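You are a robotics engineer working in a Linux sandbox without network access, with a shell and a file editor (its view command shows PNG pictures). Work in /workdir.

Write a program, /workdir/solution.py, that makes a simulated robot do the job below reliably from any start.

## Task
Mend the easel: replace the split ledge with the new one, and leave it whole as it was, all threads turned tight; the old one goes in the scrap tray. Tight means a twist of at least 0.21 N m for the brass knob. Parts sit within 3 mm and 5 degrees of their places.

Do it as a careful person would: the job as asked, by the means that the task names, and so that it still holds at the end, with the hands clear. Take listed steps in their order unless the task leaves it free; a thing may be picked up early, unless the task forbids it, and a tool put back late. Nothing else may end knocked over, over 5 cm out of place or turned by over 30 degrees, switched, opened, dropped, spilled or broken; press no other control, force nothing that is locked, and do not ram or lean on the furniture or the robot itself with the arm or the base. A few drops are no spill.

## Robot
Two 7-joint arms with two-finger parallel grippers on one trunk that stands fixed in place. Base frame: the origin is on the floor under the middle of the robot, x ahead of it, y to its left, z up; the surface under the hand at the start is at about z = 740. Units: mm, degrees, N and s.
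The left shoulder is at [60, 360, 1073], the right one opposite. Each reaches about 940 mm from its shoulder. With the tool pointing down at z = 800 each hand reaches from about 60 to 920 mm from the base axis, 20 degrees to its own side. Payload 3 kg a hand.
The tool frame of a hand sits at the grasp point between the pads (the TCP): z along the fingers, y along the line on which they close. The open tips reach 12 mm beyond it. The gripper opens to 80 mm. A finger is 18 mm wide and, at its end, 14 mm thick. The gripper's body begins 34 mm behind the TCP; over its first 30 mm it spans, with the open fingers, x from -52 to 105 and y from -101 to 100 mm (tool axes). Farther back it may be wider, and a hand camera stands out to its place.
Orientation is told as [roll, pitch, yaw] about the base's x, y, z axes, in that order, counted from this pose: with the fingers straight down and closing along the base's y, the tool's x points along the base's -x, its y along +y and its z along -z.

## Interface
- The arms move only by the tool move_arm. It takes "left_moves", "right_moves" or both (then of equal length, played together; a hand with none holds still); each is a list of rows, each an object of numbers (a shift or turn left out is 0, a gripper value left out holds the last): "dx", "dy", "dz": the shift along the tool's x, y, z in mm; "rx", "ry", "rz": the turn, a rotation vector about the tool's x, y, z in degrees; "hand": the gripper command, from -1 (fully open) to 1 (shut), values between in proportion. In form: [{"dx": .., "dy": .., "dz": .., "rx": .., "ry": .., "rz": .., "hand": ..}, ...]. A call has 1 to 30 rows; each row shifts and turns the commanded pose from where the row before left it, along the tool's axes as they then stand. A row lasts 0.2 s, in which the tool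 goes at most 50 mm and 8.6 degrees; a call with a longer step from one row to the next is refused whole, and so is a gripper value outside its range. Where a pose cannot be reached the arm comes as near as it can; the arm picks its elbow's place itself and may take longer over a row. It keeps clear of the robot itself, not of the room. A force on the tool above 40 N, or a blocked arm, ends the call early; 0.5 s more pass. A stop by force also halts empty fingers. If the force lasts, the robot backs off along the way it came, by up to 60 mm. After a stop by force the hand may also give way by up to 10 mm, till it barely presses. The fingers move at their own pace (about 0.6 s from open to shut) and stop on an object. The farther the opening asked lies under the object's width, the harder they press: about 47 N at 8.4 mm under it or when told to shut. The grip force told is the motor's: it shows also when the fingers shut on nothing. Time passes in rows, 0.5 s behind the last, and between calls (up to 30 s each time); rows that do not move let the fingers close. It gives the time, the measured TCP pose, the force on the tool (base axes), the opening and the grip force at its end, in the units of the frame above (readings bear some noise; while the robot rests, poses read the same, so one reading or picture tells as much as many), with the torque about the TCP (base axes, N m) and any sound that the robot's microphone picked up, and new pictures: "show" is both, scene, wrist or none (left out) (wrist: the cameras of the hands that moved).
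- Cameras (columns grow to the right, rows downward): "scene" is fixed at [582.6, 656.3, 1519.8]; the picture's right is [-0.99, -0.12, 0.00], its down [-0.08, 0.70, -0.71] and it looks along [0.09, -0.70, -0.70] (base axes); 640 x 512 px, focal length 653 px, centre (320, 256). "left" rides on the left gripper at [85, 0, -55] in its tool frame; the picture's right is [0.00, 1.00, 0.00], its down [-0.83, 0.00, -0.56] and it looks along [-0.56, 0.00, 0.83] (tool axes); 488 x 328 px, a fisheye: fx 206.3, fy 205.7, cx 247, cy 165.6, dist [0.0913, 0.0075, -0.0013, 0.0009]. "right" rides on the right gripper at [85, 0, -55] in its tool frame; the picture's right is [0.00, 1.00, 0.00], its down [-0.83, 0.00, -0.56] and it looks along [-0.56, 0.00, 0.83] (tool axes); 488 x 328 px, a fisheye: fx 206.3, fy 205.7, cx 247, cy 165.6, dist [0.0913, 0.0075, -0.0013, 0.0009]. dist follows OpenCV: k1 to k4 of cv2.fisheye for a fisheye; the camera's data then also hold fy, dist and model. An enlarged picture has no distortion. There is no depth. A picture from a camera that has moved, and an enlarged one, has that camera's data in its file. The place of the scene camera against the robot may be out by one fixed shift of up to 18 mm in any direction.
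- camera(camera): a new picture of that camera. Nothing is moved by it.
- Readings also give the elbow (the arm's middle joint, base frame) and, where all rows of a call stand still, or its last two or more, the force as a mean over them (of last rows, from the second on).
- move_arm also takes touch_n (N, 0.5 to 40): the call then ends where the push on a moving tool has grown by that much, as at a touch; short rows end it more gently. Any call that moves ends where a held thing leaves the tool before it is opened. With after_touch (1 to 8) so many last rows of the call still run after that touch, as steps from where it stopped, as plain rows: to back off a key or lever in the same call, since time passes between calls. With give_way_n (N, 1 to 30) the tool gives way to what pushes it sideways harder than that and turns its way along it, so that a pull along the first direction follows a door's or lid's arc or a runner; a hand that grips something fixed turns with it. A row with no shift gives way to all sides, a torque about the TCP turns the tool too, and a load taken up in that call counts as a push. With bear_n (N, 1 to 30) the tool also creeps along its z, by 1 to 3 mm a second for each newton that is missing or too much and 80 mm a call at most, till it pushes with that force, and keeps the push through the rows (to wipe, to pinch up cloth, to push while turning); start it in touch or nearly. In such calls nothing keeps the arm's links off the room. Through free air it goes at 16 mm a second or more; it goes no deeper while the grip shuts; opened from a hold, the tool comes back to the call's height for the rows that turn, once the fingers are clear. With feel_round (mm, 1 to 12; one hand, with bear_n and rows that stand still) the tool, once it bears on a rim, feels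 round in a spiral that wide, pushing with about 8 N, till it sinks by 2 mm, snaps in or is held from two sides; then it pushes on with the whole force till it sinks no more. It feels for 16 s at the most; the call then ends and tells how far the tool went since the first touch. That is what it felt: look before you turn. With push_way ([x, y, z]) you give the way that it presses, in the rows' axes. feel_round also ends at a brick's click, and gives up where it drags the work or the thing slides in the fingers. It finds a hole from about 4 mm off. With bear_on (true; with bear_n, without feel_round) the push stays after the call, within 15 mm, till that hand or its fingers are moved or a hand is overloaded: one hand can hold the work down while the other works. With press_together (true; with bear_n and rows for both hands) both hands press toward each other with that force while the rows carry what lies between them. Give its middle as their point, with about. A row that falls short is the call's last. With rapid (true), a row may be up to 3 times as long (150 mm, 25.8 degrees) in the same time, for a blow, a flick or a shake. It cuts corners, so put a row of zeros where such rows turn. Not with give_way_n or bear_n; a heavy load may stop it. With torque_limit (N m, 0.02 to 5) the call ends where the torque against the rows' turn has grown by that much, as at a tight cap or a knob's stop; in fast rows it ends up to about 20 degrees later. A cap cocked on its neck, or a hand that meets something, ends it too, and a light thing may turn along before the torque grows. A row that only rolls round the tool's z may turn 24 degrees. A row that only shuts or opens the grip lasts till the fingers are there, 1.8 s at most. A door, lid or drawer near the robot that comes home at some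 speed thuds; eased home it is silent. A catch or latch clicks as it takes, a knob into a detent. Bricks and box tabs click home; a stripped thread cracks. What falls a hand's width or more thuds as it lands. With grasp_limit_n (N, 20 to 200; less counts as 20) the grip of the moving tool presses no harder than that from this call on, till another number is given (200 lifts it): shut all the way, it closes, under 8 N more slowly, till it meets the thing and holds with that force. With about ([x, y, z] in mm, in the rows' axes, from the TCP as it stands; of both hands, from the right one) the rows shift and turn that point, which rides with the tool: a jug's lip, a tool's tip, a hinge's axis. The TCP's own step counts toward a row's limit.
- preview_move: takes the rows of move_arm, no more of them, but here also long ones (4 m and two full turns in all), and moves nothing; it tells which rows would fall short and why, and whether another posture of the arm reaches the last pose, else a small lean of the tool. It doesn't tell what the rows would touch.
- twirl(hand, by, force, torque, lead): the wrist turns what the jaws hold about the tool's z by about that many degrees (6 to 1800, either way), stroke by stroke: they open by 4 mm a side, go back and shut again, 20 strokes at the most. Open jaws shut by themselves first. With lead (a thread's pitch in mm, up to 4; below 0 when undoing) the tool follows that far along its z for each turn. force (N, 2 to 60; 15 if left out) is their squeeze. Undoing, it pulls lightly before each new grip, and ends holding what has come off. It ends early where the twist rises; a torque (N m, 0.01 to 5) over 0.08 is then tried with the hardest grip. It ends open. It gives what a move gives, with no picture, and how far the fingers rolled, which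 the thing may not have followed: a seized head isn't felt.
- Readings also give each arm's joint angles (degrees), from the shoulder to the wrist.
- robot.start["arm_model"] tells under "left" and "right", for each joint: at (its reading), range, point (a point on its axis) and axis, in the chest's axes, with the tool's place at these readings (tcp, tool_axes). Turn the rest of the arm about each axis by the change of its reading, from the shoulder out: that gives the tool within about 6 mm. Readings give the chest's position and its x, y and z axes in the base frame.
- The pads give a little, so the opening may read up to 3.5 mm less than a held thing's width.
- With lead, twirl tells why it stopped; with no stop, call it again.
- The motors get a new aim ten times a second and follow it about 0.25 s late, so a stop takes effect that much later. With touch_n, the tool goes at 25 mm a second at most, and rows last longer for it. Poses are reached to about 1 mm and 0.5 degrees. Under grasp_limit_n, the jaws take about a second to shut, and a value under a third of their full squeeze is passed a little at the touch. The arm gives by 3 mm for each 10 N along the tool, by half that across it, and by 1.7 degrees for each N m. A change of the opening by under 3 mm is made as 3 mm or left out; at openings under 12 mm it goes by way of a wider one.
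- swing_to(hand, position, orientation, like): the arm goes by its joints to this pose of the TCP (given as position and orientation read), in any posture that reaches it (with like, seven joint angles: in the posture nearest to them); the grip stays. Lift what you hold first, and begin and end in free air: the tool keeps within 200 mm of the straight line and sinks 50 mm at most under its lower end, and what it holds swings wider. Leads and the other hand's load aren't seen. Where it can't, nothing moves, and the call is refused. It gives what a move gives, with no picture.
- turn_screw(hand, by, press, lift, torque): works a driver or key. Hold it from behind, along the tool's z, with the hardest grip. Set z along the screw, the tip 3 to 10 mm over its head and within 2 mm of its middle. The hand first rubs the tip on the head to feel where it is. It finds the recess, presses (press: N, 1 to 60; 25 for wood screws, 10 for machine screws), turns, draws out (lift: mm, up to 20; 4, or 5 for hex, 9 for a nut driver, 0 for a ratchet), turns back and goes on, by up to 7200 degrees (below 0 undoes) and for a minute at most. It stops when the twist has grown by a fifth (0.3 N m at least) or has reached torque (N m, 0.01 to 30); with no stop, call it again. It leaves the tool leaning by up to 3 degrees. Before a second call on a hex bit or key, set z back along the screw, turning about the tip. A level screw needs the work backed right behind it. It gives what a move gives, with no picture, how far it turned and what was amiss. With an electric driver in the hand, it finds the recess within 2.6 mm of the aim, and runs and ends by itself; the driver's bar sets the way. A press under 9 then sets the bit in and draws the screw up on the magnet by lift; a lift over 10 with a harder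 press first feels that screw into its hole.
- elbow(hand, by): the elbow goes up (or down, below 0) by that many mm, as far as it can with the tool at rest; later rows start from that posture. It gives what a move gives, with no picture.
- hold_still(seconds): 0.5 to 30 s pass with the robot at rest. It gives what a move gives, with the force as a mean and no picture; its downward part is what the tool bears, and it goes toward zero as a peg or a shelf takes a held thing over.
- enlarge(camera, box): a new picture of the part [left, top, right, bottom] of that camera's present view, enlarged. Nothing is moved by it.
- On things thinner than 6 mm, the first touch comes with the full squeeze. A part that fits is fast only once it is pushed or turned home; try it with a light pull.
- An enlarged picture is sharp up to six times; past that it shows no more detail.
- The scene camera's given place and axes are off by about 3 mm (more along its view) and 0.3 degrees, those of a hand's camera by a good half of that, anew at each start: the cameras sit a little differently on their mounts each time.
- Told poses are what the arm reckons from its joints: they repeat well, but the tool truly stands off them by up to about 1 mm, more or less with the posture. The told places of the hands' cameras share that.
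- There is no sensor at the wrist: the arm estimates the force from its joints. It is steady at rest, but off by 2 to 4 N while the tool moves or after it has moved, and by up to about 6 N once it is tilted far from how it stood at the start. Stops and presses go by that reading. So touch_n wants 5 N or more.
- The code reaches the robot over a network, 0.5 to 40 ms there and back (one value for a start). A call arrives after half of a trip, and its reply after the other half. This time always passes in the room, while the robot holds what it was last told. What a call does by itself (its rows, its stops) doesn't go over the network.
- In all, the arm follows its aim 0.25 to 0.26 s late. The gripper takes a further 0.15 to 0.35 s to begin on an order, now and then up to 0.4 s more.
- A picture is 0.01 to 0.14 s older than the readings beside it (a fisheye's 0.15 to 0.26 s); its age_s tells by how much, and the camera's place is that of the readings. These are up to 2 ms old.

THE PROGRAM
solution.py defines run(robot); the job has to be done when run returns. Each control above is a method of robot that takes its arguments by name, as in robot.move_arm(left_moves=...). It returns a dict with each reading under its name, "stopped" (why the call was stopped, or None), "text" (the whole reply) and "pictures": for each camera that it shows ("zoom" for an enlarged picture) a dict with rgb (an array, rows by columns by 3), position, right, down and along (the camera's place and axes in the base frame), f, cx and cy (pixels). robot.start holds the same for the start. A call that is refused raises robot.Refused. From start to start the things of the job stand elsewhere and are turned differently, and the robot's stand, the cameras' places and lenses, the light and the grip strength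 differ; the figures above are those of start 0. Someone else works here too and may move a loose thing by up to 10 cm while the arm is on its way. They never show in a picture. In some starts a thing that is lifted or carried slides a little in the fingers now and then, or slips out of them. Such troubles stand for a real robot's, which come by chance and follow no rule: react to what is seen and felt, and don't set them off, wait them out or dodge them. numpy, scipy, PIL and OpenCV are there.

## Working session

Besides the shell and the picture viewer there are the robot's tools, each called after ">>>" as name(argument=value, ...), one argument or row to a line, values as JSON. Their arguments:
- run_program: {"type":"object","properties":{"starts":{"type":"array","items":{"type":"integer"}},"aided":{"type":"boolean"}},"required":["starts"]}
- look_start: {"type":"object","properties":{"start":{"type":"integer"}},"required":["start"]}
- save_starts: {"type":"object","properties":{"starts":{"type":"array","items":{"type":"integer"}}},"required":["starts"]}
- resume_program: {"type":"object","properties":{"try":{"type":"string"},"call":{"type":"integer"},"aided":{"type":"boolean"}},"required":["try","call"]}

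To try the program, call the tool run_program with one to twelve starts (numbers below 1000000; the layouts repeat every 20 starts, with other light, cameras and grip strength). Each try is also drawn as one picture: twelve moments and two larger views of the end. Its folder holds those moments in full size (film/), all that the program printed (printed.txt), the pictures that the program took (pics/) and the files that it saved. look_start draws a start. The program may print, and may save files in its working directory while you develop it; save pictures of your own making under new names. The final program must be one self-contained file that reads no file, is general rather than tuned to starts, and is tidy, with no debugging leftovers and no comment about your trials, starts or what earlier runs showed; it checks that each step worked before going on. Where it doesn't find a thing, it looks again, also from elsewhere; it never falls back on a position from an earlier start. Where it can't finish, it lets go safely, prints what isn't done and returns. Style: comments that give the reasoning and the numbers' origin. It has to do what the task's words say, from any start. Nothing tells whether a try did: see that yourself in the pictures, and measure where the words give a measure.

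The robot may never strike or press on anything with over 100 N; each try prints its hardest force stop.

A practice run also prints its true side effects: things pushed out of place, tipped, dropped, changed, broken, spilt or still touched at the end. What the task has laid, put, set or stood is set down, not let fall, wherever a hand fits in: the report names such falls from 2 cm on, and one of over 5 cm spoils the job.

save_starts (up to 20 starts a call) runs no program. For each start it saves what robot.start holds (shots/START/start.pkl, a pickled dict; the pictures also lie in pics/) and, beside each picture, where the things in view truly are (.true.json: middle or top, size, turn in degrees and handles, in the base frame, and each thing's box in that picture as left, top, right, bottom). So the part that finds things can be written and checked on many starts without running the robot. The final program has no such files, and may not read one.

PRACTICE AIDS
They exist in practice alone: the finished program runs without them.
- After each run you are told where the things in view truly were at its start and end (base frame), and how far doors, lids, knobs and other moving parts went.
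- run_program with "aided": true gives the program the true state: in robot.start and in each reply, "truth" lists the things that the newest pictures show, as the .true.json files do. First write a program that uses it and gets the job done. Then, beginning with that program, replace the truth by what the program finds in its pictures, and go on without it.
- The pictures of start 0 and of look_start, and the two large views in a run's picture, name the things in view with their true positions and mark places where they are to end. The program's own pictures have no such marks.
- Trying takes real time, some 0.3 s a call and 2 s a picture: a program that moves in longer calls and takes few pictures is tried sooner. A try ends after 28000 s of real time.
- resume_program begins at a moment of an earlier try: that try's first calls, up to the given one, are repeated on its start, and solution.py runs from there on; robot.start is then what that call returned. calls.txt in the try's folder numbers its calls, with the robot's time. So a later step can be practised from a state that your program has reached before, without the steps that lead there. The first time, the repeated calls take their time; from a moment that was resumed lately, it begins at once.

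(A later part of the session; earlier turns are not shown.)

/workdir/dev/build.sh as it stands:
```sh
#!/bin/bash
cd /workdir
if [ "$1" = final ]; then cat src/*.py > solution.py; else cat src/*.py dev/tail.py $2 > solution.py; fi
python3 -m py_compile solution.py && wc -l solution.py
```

View /workdir/runs/050_start219/film.png

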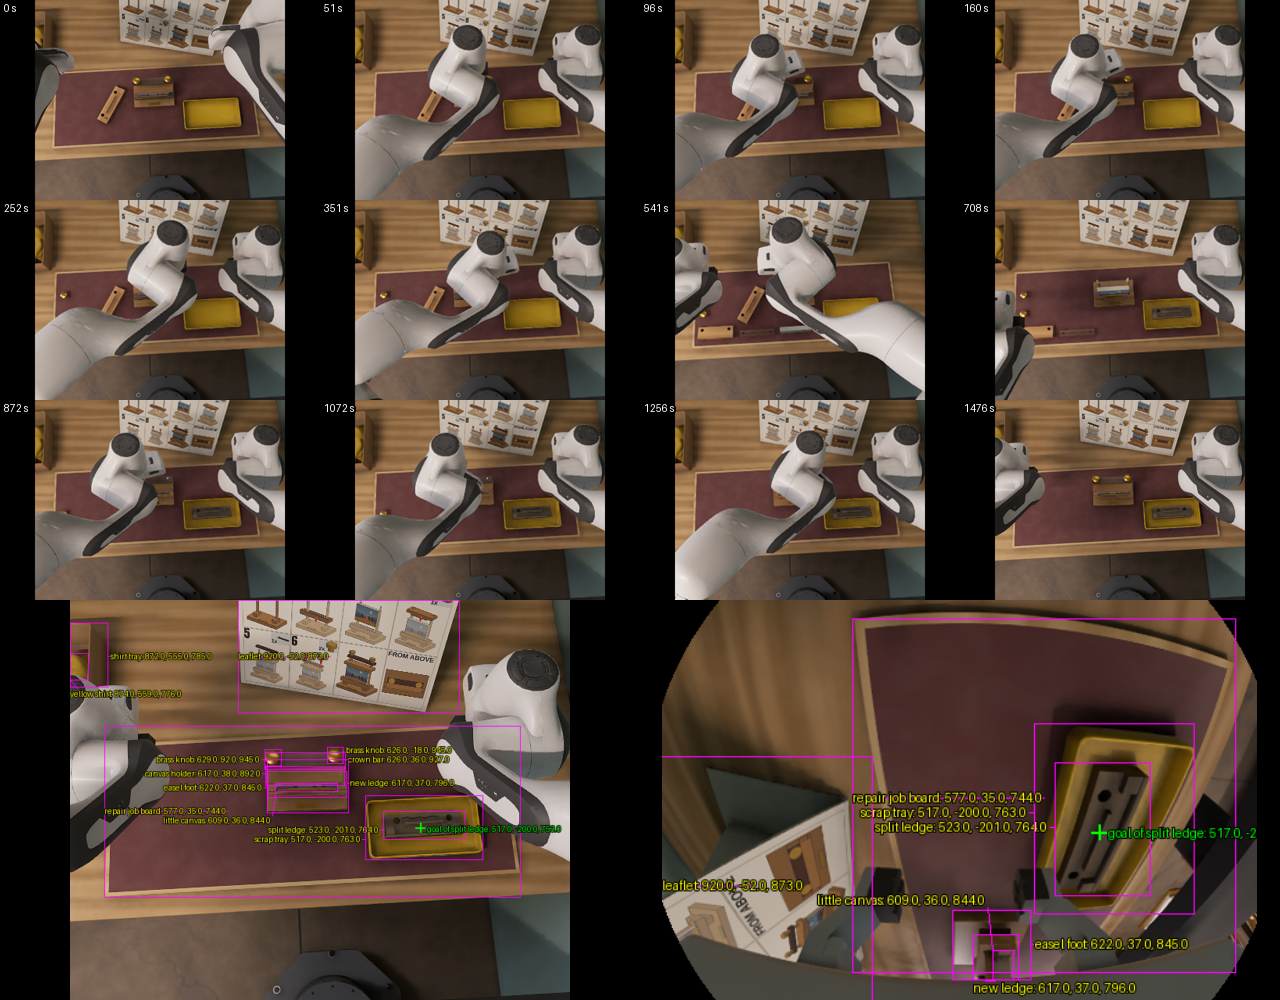

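```bash
cd /workdir && cat dev/x_tight.py && echo ------- && cat dev/x_meas.py && echo ------ && cat dev/tail.py
```

```text
def run(robot):
    def mv(*rows, **k): return robot.move_arm(left_moves=list(rows), **k)
    def show(tag, r):
        t = robot.camera(camera='left')['truth']
        k = min((x for x in t if x['name'] == 'brass knob'), key=lambda x: abs(x['centre'][1] - r['left_position'][1]))
        c = [x for x in t if x['name'] == 'crown bar']
        print(tag, r['time'], r['left_position'], r['left_orientation'][2], 'knob', k['yaw'], k['centre'], 'crown', c and c[0]['yaw'], [l[-45:] for l in r['text'].split('\n') if not l.startswith(('left', 'right', 'chest', 'time'))])
    done = 0
    for i in range(26):
        r = robot.twirl(hand='left', by=120, force=15, torque=0.35, lead=1.0)
        show('', r)
        done += 'torque asked' in (r['stopped'] or '')
        if done == 5: break
-------
import numpy as np
def run(robot):
    def mv(*rows, **k): return robot.move_arm(left_moves=list(rows), **k)
    def ang(r):
        t = robot.camera(camera='left')['truth']
        k = min((x for x in t if x['name'] == 'brass knob'), key=lambda x: abs(x['centre'][1] - r['left_position'][1]))
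        c = [x for x in t if x['name'] == 'crown bar'][0]
        return round((k['yaw'] - c['yaw']) % 180, 1), c['yaw']
    r = mv({})
    print('start', ang(r))
    for torque in 0.21, 0.21, 0.25, 0.25, 0.3, 0.3, 0.35, 0.35, 0.45:
        r = robot.twirl(hand='left', by=60, force=15, torque=torque)
        print(torque, ang(r), (r['stopped'] or '')[:90], [l[-60:] for l in r['text'].split('\n') if not l.startswith(('left', 'right', 'chest', 'time', 'stop'))])
------


# ===== development logging =====
import time as _time, sys as _sys, pickle as _pickle, traceback as _tb
np.set_printoptions(precision=2, suppress=True, linewidth=200)
_log = open('log.txt', 'w'); _S = dict(n=0, t=0, pic=0, fits=[], truth=None)
def _L(*a): print(*a, file=_log, flush=True)
def _show(T): return f"{T[:3,3]} {turn_of(T)}"
def _who(): return '/'.join(f.name for f in _tb.extract_stack()[:-2] if f.name not in ('run','do','persist','_run0','<module>','<listcomp>','<genexpr>','play','call','_call','_wrapped','_look') and 'solution' in f.filename)
_call0 = Arm.call
def _call(self, control, **kw):
    _S['n'] += 1
    stop = _call0(self, control, **kw)
    _S['text'] = self.readings['text']
    r = self.readings
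    if 'tighten' in _who(): _S.setdefault('tz', []).append(float(self.read('wrist_torque')[2]))
    if control == 'enlarge':
        _L(f"#{_S['n']} look {self.name} {kw['box']} {_who()}")
    else:
        o = {k: v for k, v in kw.items() if not k.endswith('_moves') and k != 'hand'}
        ex = [l for l in r['text'].split('\n') if not l.startswith(('left','right','chest','time','stop','hardest'))]
        _L(f"#{_S['n']} {r['time']:.0f}s {self.name[0]} {_who()} {o or ''} {self.read('position')} {self.read('orientation')} F{self.read('ft_force')} Tz {self.read('wrist_torque')[2]} w{self.read('gripper_width')} g{self.read('grip_force')} q7 {self.read('joint angles')[6]:.0f}" + (f" el{self.read('elbow')}" if self.side < 0 else ''), ('STOP ' + stop[:110]) if stop else '', ex or '')
    return stop
Arm.call = _call
_look0 = Arm.look
def _look(self, *a, **k):
    v = _look0(self, *a, **k); v.n = _S['n']; cv2.imwrite(f'v{v.n:04d}.png', v.rgb[..., ::-1]); return v
Arm.look = _look
_names = {id(v): k for k, v in list(globals().items()) if isinstance(v, Shape)}
def _name(model): return 'EASEL' if len(model) > 1 else _names.get(id(model[0][0]), '?')
_refine0 = refine
def refine(model, T, views, freedom, *a):
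    out = _refine0(model, T, views, freedom, *a)
    for v in views[::-1]:
        if not hasattr(v, 'n'): v.n = _S['n']; cv2.imwrite(f'v{v.n:04d}.png', v.rgb[..., ::-1])
    _S['fits'].append(dict(n=v.n, model=[(_names.get(id(s)), o) for s, o in model], T0=T, T=out[0], share=out[1], frame=v.frame, focal=v.focal, centre=v.centre,
                           blockers=[(_names.get(id(s)) or s.boxes, B, m) for s, B, m in v.blockers], freedom=freedom))
    _L(f"      fit v{v.n} {_name(model)} {_show(out[0])} share {out[1]:.2f} moved {(out[0]-T)[:3,3]}")
    return out
_end0 = end_share
def end_share(model, T, view):
    s = _end0(model, T, view); _L(f"      ends v{view.n} {_name(model)} {s:.2f}"); return s
_confirm0 = Job.confirm
def _confirm(self, arm, part, guess):
    T, s = _confirm0(self, arm, part, guess)
    _L(f"   confirm {part.name} guess {_show(inv(self.easel) @ guess)} -> {_show(inv(self.easel) @ T)} share {s:.2f} borne {self.borne(part, T)}")
    _S.setdefault('conf', []).append(round(float(s), 2))
    return T, s
Job.confirm = _confirm
def _wrap(name):
    f = getattr(Job, name)
    def _wrapped(self, *a, **k):
        _L('==', name, *[getattr(x, 'name', '') for x in a])
        if name == 'tighten': _S['tz'] = []
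        try:
            _S['ret'] = None; _S['ret'] = ret = f(self, *a, **k); return ret
        except Exception as e: _L('!!', name, repr(e)); 'fell short' in repr(e) and _L([l for l in _S['text'].split(chr(10)) if 'reach' in l or 'angles' in l]); raise
        finally:
            if name in ('calibrate', 'settle_height'): _L('   camera', _show(a[0].camera_error), 'easel', _show(self.easel))
            if name == 'find_tray' and self.tray is not None: _L('   tray', _show(self.tray))
            if name == 'see_load' and a[0].load: _L('   in hand', _show(a[0].load.in_hand @ a[0].load.grip.pose))
            if name == 'tighten':
                tz = np.array(_S['tz']); tw = tz[8:-1] - tz[:6].mean(); _L('   twist', tw)
                _S.setdefault('tws', []).append(f"{tw[-8:].mean():.2f}({len(tw)})")
            if name == 'check_seat': _L('   off', _S['ret']); _S.setdefault('offs', []).append(round(float(_S['ret'] or -1), 1))
            if name == 'recover':
                p = a[1]; L = inv(self.easel) @ p.pose
                c = _S.pop('conf', [])
                print('rec', p.name, len(c), max(c or [0]), p.place[:3], apply(L, p.shape.middle).round().astype(int).tolist(), L[2, :3].round(1).tolist(), '#%d' % _S['n'])
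            if name == 'screw_on': print('twist', *_S.pop('tws', []))
    setattr(Job, name, _wrapped)
for _n in ('survey', 'calibrate', 'settle_height', 'take_off', 'scrap', 'put_on', 'screw_on', 'tighten', 'see_load', 'park', 'check_seat', 'find_leaflet', 'find_tray', 'recover'): _wrap(_n)
_run0 = run
def run(robot):
    t0 = _time.time()
    try: _run0(robot)
    finally:
        _pickle.dump(_S['fits'], open('fits.pkl', 'wb')); print('real', round(_time.time() - t0), 'cpu', round(_time.process_time()), 'calls', _S['n'], 'offs', _S.get('offs'))
```

```bash
cd /workdir && tail -9 runs/050_start219/calls.txt && echo && tail -9 runs/049_start204/calls.txt
cat > dev/x_meas2.py <<'EOF'
def run(robot):
    s = robot.start
    hand = min(('left', 'right'), key=lambda h: abs(s[h + '_position'][1]))
    print(hand, s[hand + '_position'], s[hand + '_gripper_width'])
    def ang(r):
        t = robot.camera(camera=hand)['truth']
        k = min((x for x in t if x['name'] == 'brass knob'), key=lambda x: abs(x['centre'][1] - r[hand + '_position'][1]))
        c = [x for x in t if x['name'] == 'crown bar'][0]
        return round((k['yaw'] - c['yaw']) % 180, 1), c['yaw'], k['centre']
    r = robot.move_arm(**{hand + '_moves': [{}]})
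    print('start', ang(r))
    for torque in 0.21, 0.21, 0.25, 0.3, 0.35:
        r = robot.twirl(hand=hand, by=60, force=15, torque=torque)
        print(torque, ang(r), (r['stopped'] or '')[:110])
EOF
cmp solution.py dev/final_049.py && cp dev/x_meas2.py solution.py
```

```text
954 1464.4 s move_arm
955 1465.5 s move_arm
956 1466.7 s move_arm
957 1467.4 s move_arm
958 1468.6 s move_arm
959 1469.7 s move_arm
960 1470.8 s move_arm
961 1474.1 s move_arm
962 1475.6 s move_arm

870 1401.7 s move_arm
871 1402.9 s move_arm
872 1404.0 s move_arm
873 1405.1 s move_arm
874 1406.6 s move_arm
875 1408.5 s move_arm
876 1409.6 s move_arm
877 1412.2 s move_arm
878 1413.8 s move_arm
```

```bash
cd /workdir && tail -16 runs/049_start204/calls.txt
```

```text
863 1394.2 s move_arm
864 1395.3 s move_arm
865 1396.1 s move_arm
866 1397.2 s move_arm
867 1398.3 s move_arm
868 1399.5 s move_arm
869 1400.6 s move_arm
870 1401.7 s move_arm
871 1402.9 s move_arm
872 1404.0 s move_arm
873 1405.1 s move_arm
874 1406.6 s move_arm
875 1408.5 s move_arm
876 1409.6 s move_arm
877 1412.2 s move_arm
878 1413.8 s move_arm
```

>>> resume_program(
  try="050_start219",
  call=958,
  aided=true,
)

```text
start 219: the program ran to its end; ended at 1550 s after 12 calls; force stops 0; side effects: none; picture: runs/051_start219/film.png
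truly, at the start (base frame, mm): new ledge middle [579.0, 217.0, 760.0], turned -30.0 degrees; little canvas middle [602.0, 35.0, 844.0], turned -90.0 degrees; canvas holder middle [611.0, 35.0, 892.0], turned -90.0 degrees; crown bar middle [622.0, 35.0, 927.0], turned -90.0 degrees; brass knob middle [622.0, 90.0, 945.0], turned -90.0 degrees; brass knob middle [622.0, -20.0, 945.0], turned -90.0 degrees; split ledge middle [611.0, 35.0, 796.0], turned -90.0 degrees; easel scrap top [517.0, -200.0, 753.0], turned -90.0 degrees; scrap tray middle [517.0, -200.0, 763.0], turned -90.0 degrees
truly, at the end (base frame, mm): new ledge middle [617.0, 36.0, 796.0], turned -92.0 degrees; little canvas middle [609.0, 36.0, 844.0], turned -92.0 degrees; canvas holder middle [617.0, 37.0, 892.0], turned -92.0 degrees; crown bar middle [626.0, 36.0, 927.0], turned -92.0 degrees; brass knob middle [629.0, 92.0, 945.0], turned 127.0 degrees; brass knob middle [626.0, -18.0, 945.0], turned 102.0 degrees; split ledge middle [523.0, -201.0, 764.0], turned -90.0 degrees; easel scrap top [517.0, -200.0, 753.0], turned -90.0 degrees; easel foot middle [622.0, 37.0, 845.0], turned -92.0 degrees; scrap tray middle [517.0, -200.0, 763.0], turned -90.0 degrees; repair job board middle [577.0, 35.0, 744.0], turned -90.0 degrees; leaflet middle [920.0, -52.0, 873.0], turned -103.0 degrees
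left [626.8, -18.6, 952.6] 45.9
start (14.0, -92.0, [626.0, -18.0, 945.0])
0.21 (13.0, -91.0, [626.0, -18.0, 945.0]) the twist at the wrist rose to the torque asked for
0.21 (13.0, -91.0, [626.0, -18.0, 945.0]) the twist at the wrist rose to the torque asked for
0.25 (13.0, -91.0, [626.0, -18.0, 945.0]) the twist at the wrist rose to the torque asked for
0.3 (14.0, -92.0, [626.0, -18.0, 945.0]) 
0.35 (14.0, -92.0, [626.0, -18.0, 945.0])
```

>>> resume_program(
  try="049_start204",
  call=875,
  aided=true,
)

```text
start 204: the program ran to its end; ended at 1467 s after 12 calls; force stops 0; side effects: none; picture: runs/052_start204/film.png
truly, at the start (base frame, mm): new ledge middle [721.0, 179.0, 760.0], turned 136.0 degrees; little canvas middle [703.0, -15.0, 844.0], turned -90.0 degrees; canvas holder middle [711.0, -15.0, 892.0], turned -90.0 degrees; crown bar middle [722.0, -15.0, 927.0], turned -90.0 degrees; brass knob middle [722.0, 40.0, 945.0], turned -90.0 degrees; brass knob middle [722.0, -70.0, 945.0], turned -90.0 degrees; split ledge middle [711.0, -15.0, 796.0], turned -90.0 degrees; easel scrap top [617.0, -250.0, 753.0], turned -90.0 degrees; scrap tray middle [617.0, -250.0, 763.0], turned -90.0 degrees
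truly, at the end (base frame, mm): new ledge middle [716.0, -15.0, 796.0], turned -90.0 degrees; little canvas middle [708.0, -16.0, 844.0], turned -90.0 degrees; canvas holder middle [715.0, -15.0, 892.0], turned -90.0 degrees; crown bar middle [726.0, -15.0, 927.0], turned -90.0 degrees; brass knob middle [726.0, 41.0, 945.0], turned 128.0 degrees; brass knob middle [726.0, -69.0, 945.0], turned 160.0 degrees; split ledge middle [621.0, -251.0, 764.0], turned -90.0 degrees; easel scrap top [617.0, -250.0, 753.0], turned -90.0 degrees; easel foot middle [721.0, -14.0, 845.0], turned -90.0 degrees; repair job board middle [677.0, -15.0, 744.0], turned -90.0 degrees; scrap tray middle [617.0, -250.0, 763.0], turned -90.0 degrees; yellow shirt middle [974.0, 509.0, 776.0], its own corners (two of the hem, then the upper outer ends) [[869.0, 494.0, 746.0], [958.0, 469.0, 746.0], [1043.0, 448.0, 752.0], [903.0, 565.0, 745.0]], the middle of its top edge [1075.0, 559.0, 752.0], 21% lying open; shirt tray middle [972.0, 505.0, 785.0], turned -90.0 degrees; leaflet middle [1043.0, 94.0, 873.0], turned -99.0 degrees
right [725.6, -69.1, 952.2] 45.9
start (70.0, -90.0, [726.0, -69.0, 945.0])
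0.21 (70.0, -90.0, [726.0, -69.0, 945.0]) the twist at the wrist rose to the torque asked for
0.21 (70.0, -90.0, [726.0, -69.0, 945.0]) the twist at the wrist rose to the torque asked for
0.25 (70.0, -90.0, [726.0, -69.0, 945.0]) the twist at the wrist rose to the torque asked for
0.3 (70.0, -90.0, [726.0, -69.0, 945.0]) 
0.35 (70.0, -90.0, [726.0, -69.0, 945.0])
```

```bash
cd /workdir && dev/build.sh final && cmp solution.py runs/050_start219/solution.py && cmp solution.py runs/049_start200/solution.py && echo "identical to the file that ran the 20 tries" && grep -h "Trying again" runs/049_*/printed.txt runs/050_*/printed.txt | sort | uniq -c && grep -l "slipped" runs/049_*/printed.txt runs/050_*/printed.txt | wc -l && grep -l "Trying again" runs/049_*/printed.txt runs/050_*/printed.txt | wc -l
```

```text
1797 solution.py
identical to the file that ran the 20 tries
      2 Trying again: the canvas slipped out of the fingers.
      1 Trying again: the canvas stopped +8 mm from the height of its seat.
      1 Trying again: the left knob slipped out of the fingers.
      3 Trying again: the new ledge sat badly in the fingers.
      1 Trying again: the new ledge stopped +86 mm from the height of its seat.
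      1 Trying again: the right knob missed its stud.
      2 Trying again: the right knob slipped out of the fingers.
      1 Trying again: the right knob was no longer where it had been seen.
      2 Trying again: the split ledge slipped out of the fingers.
6
11
```

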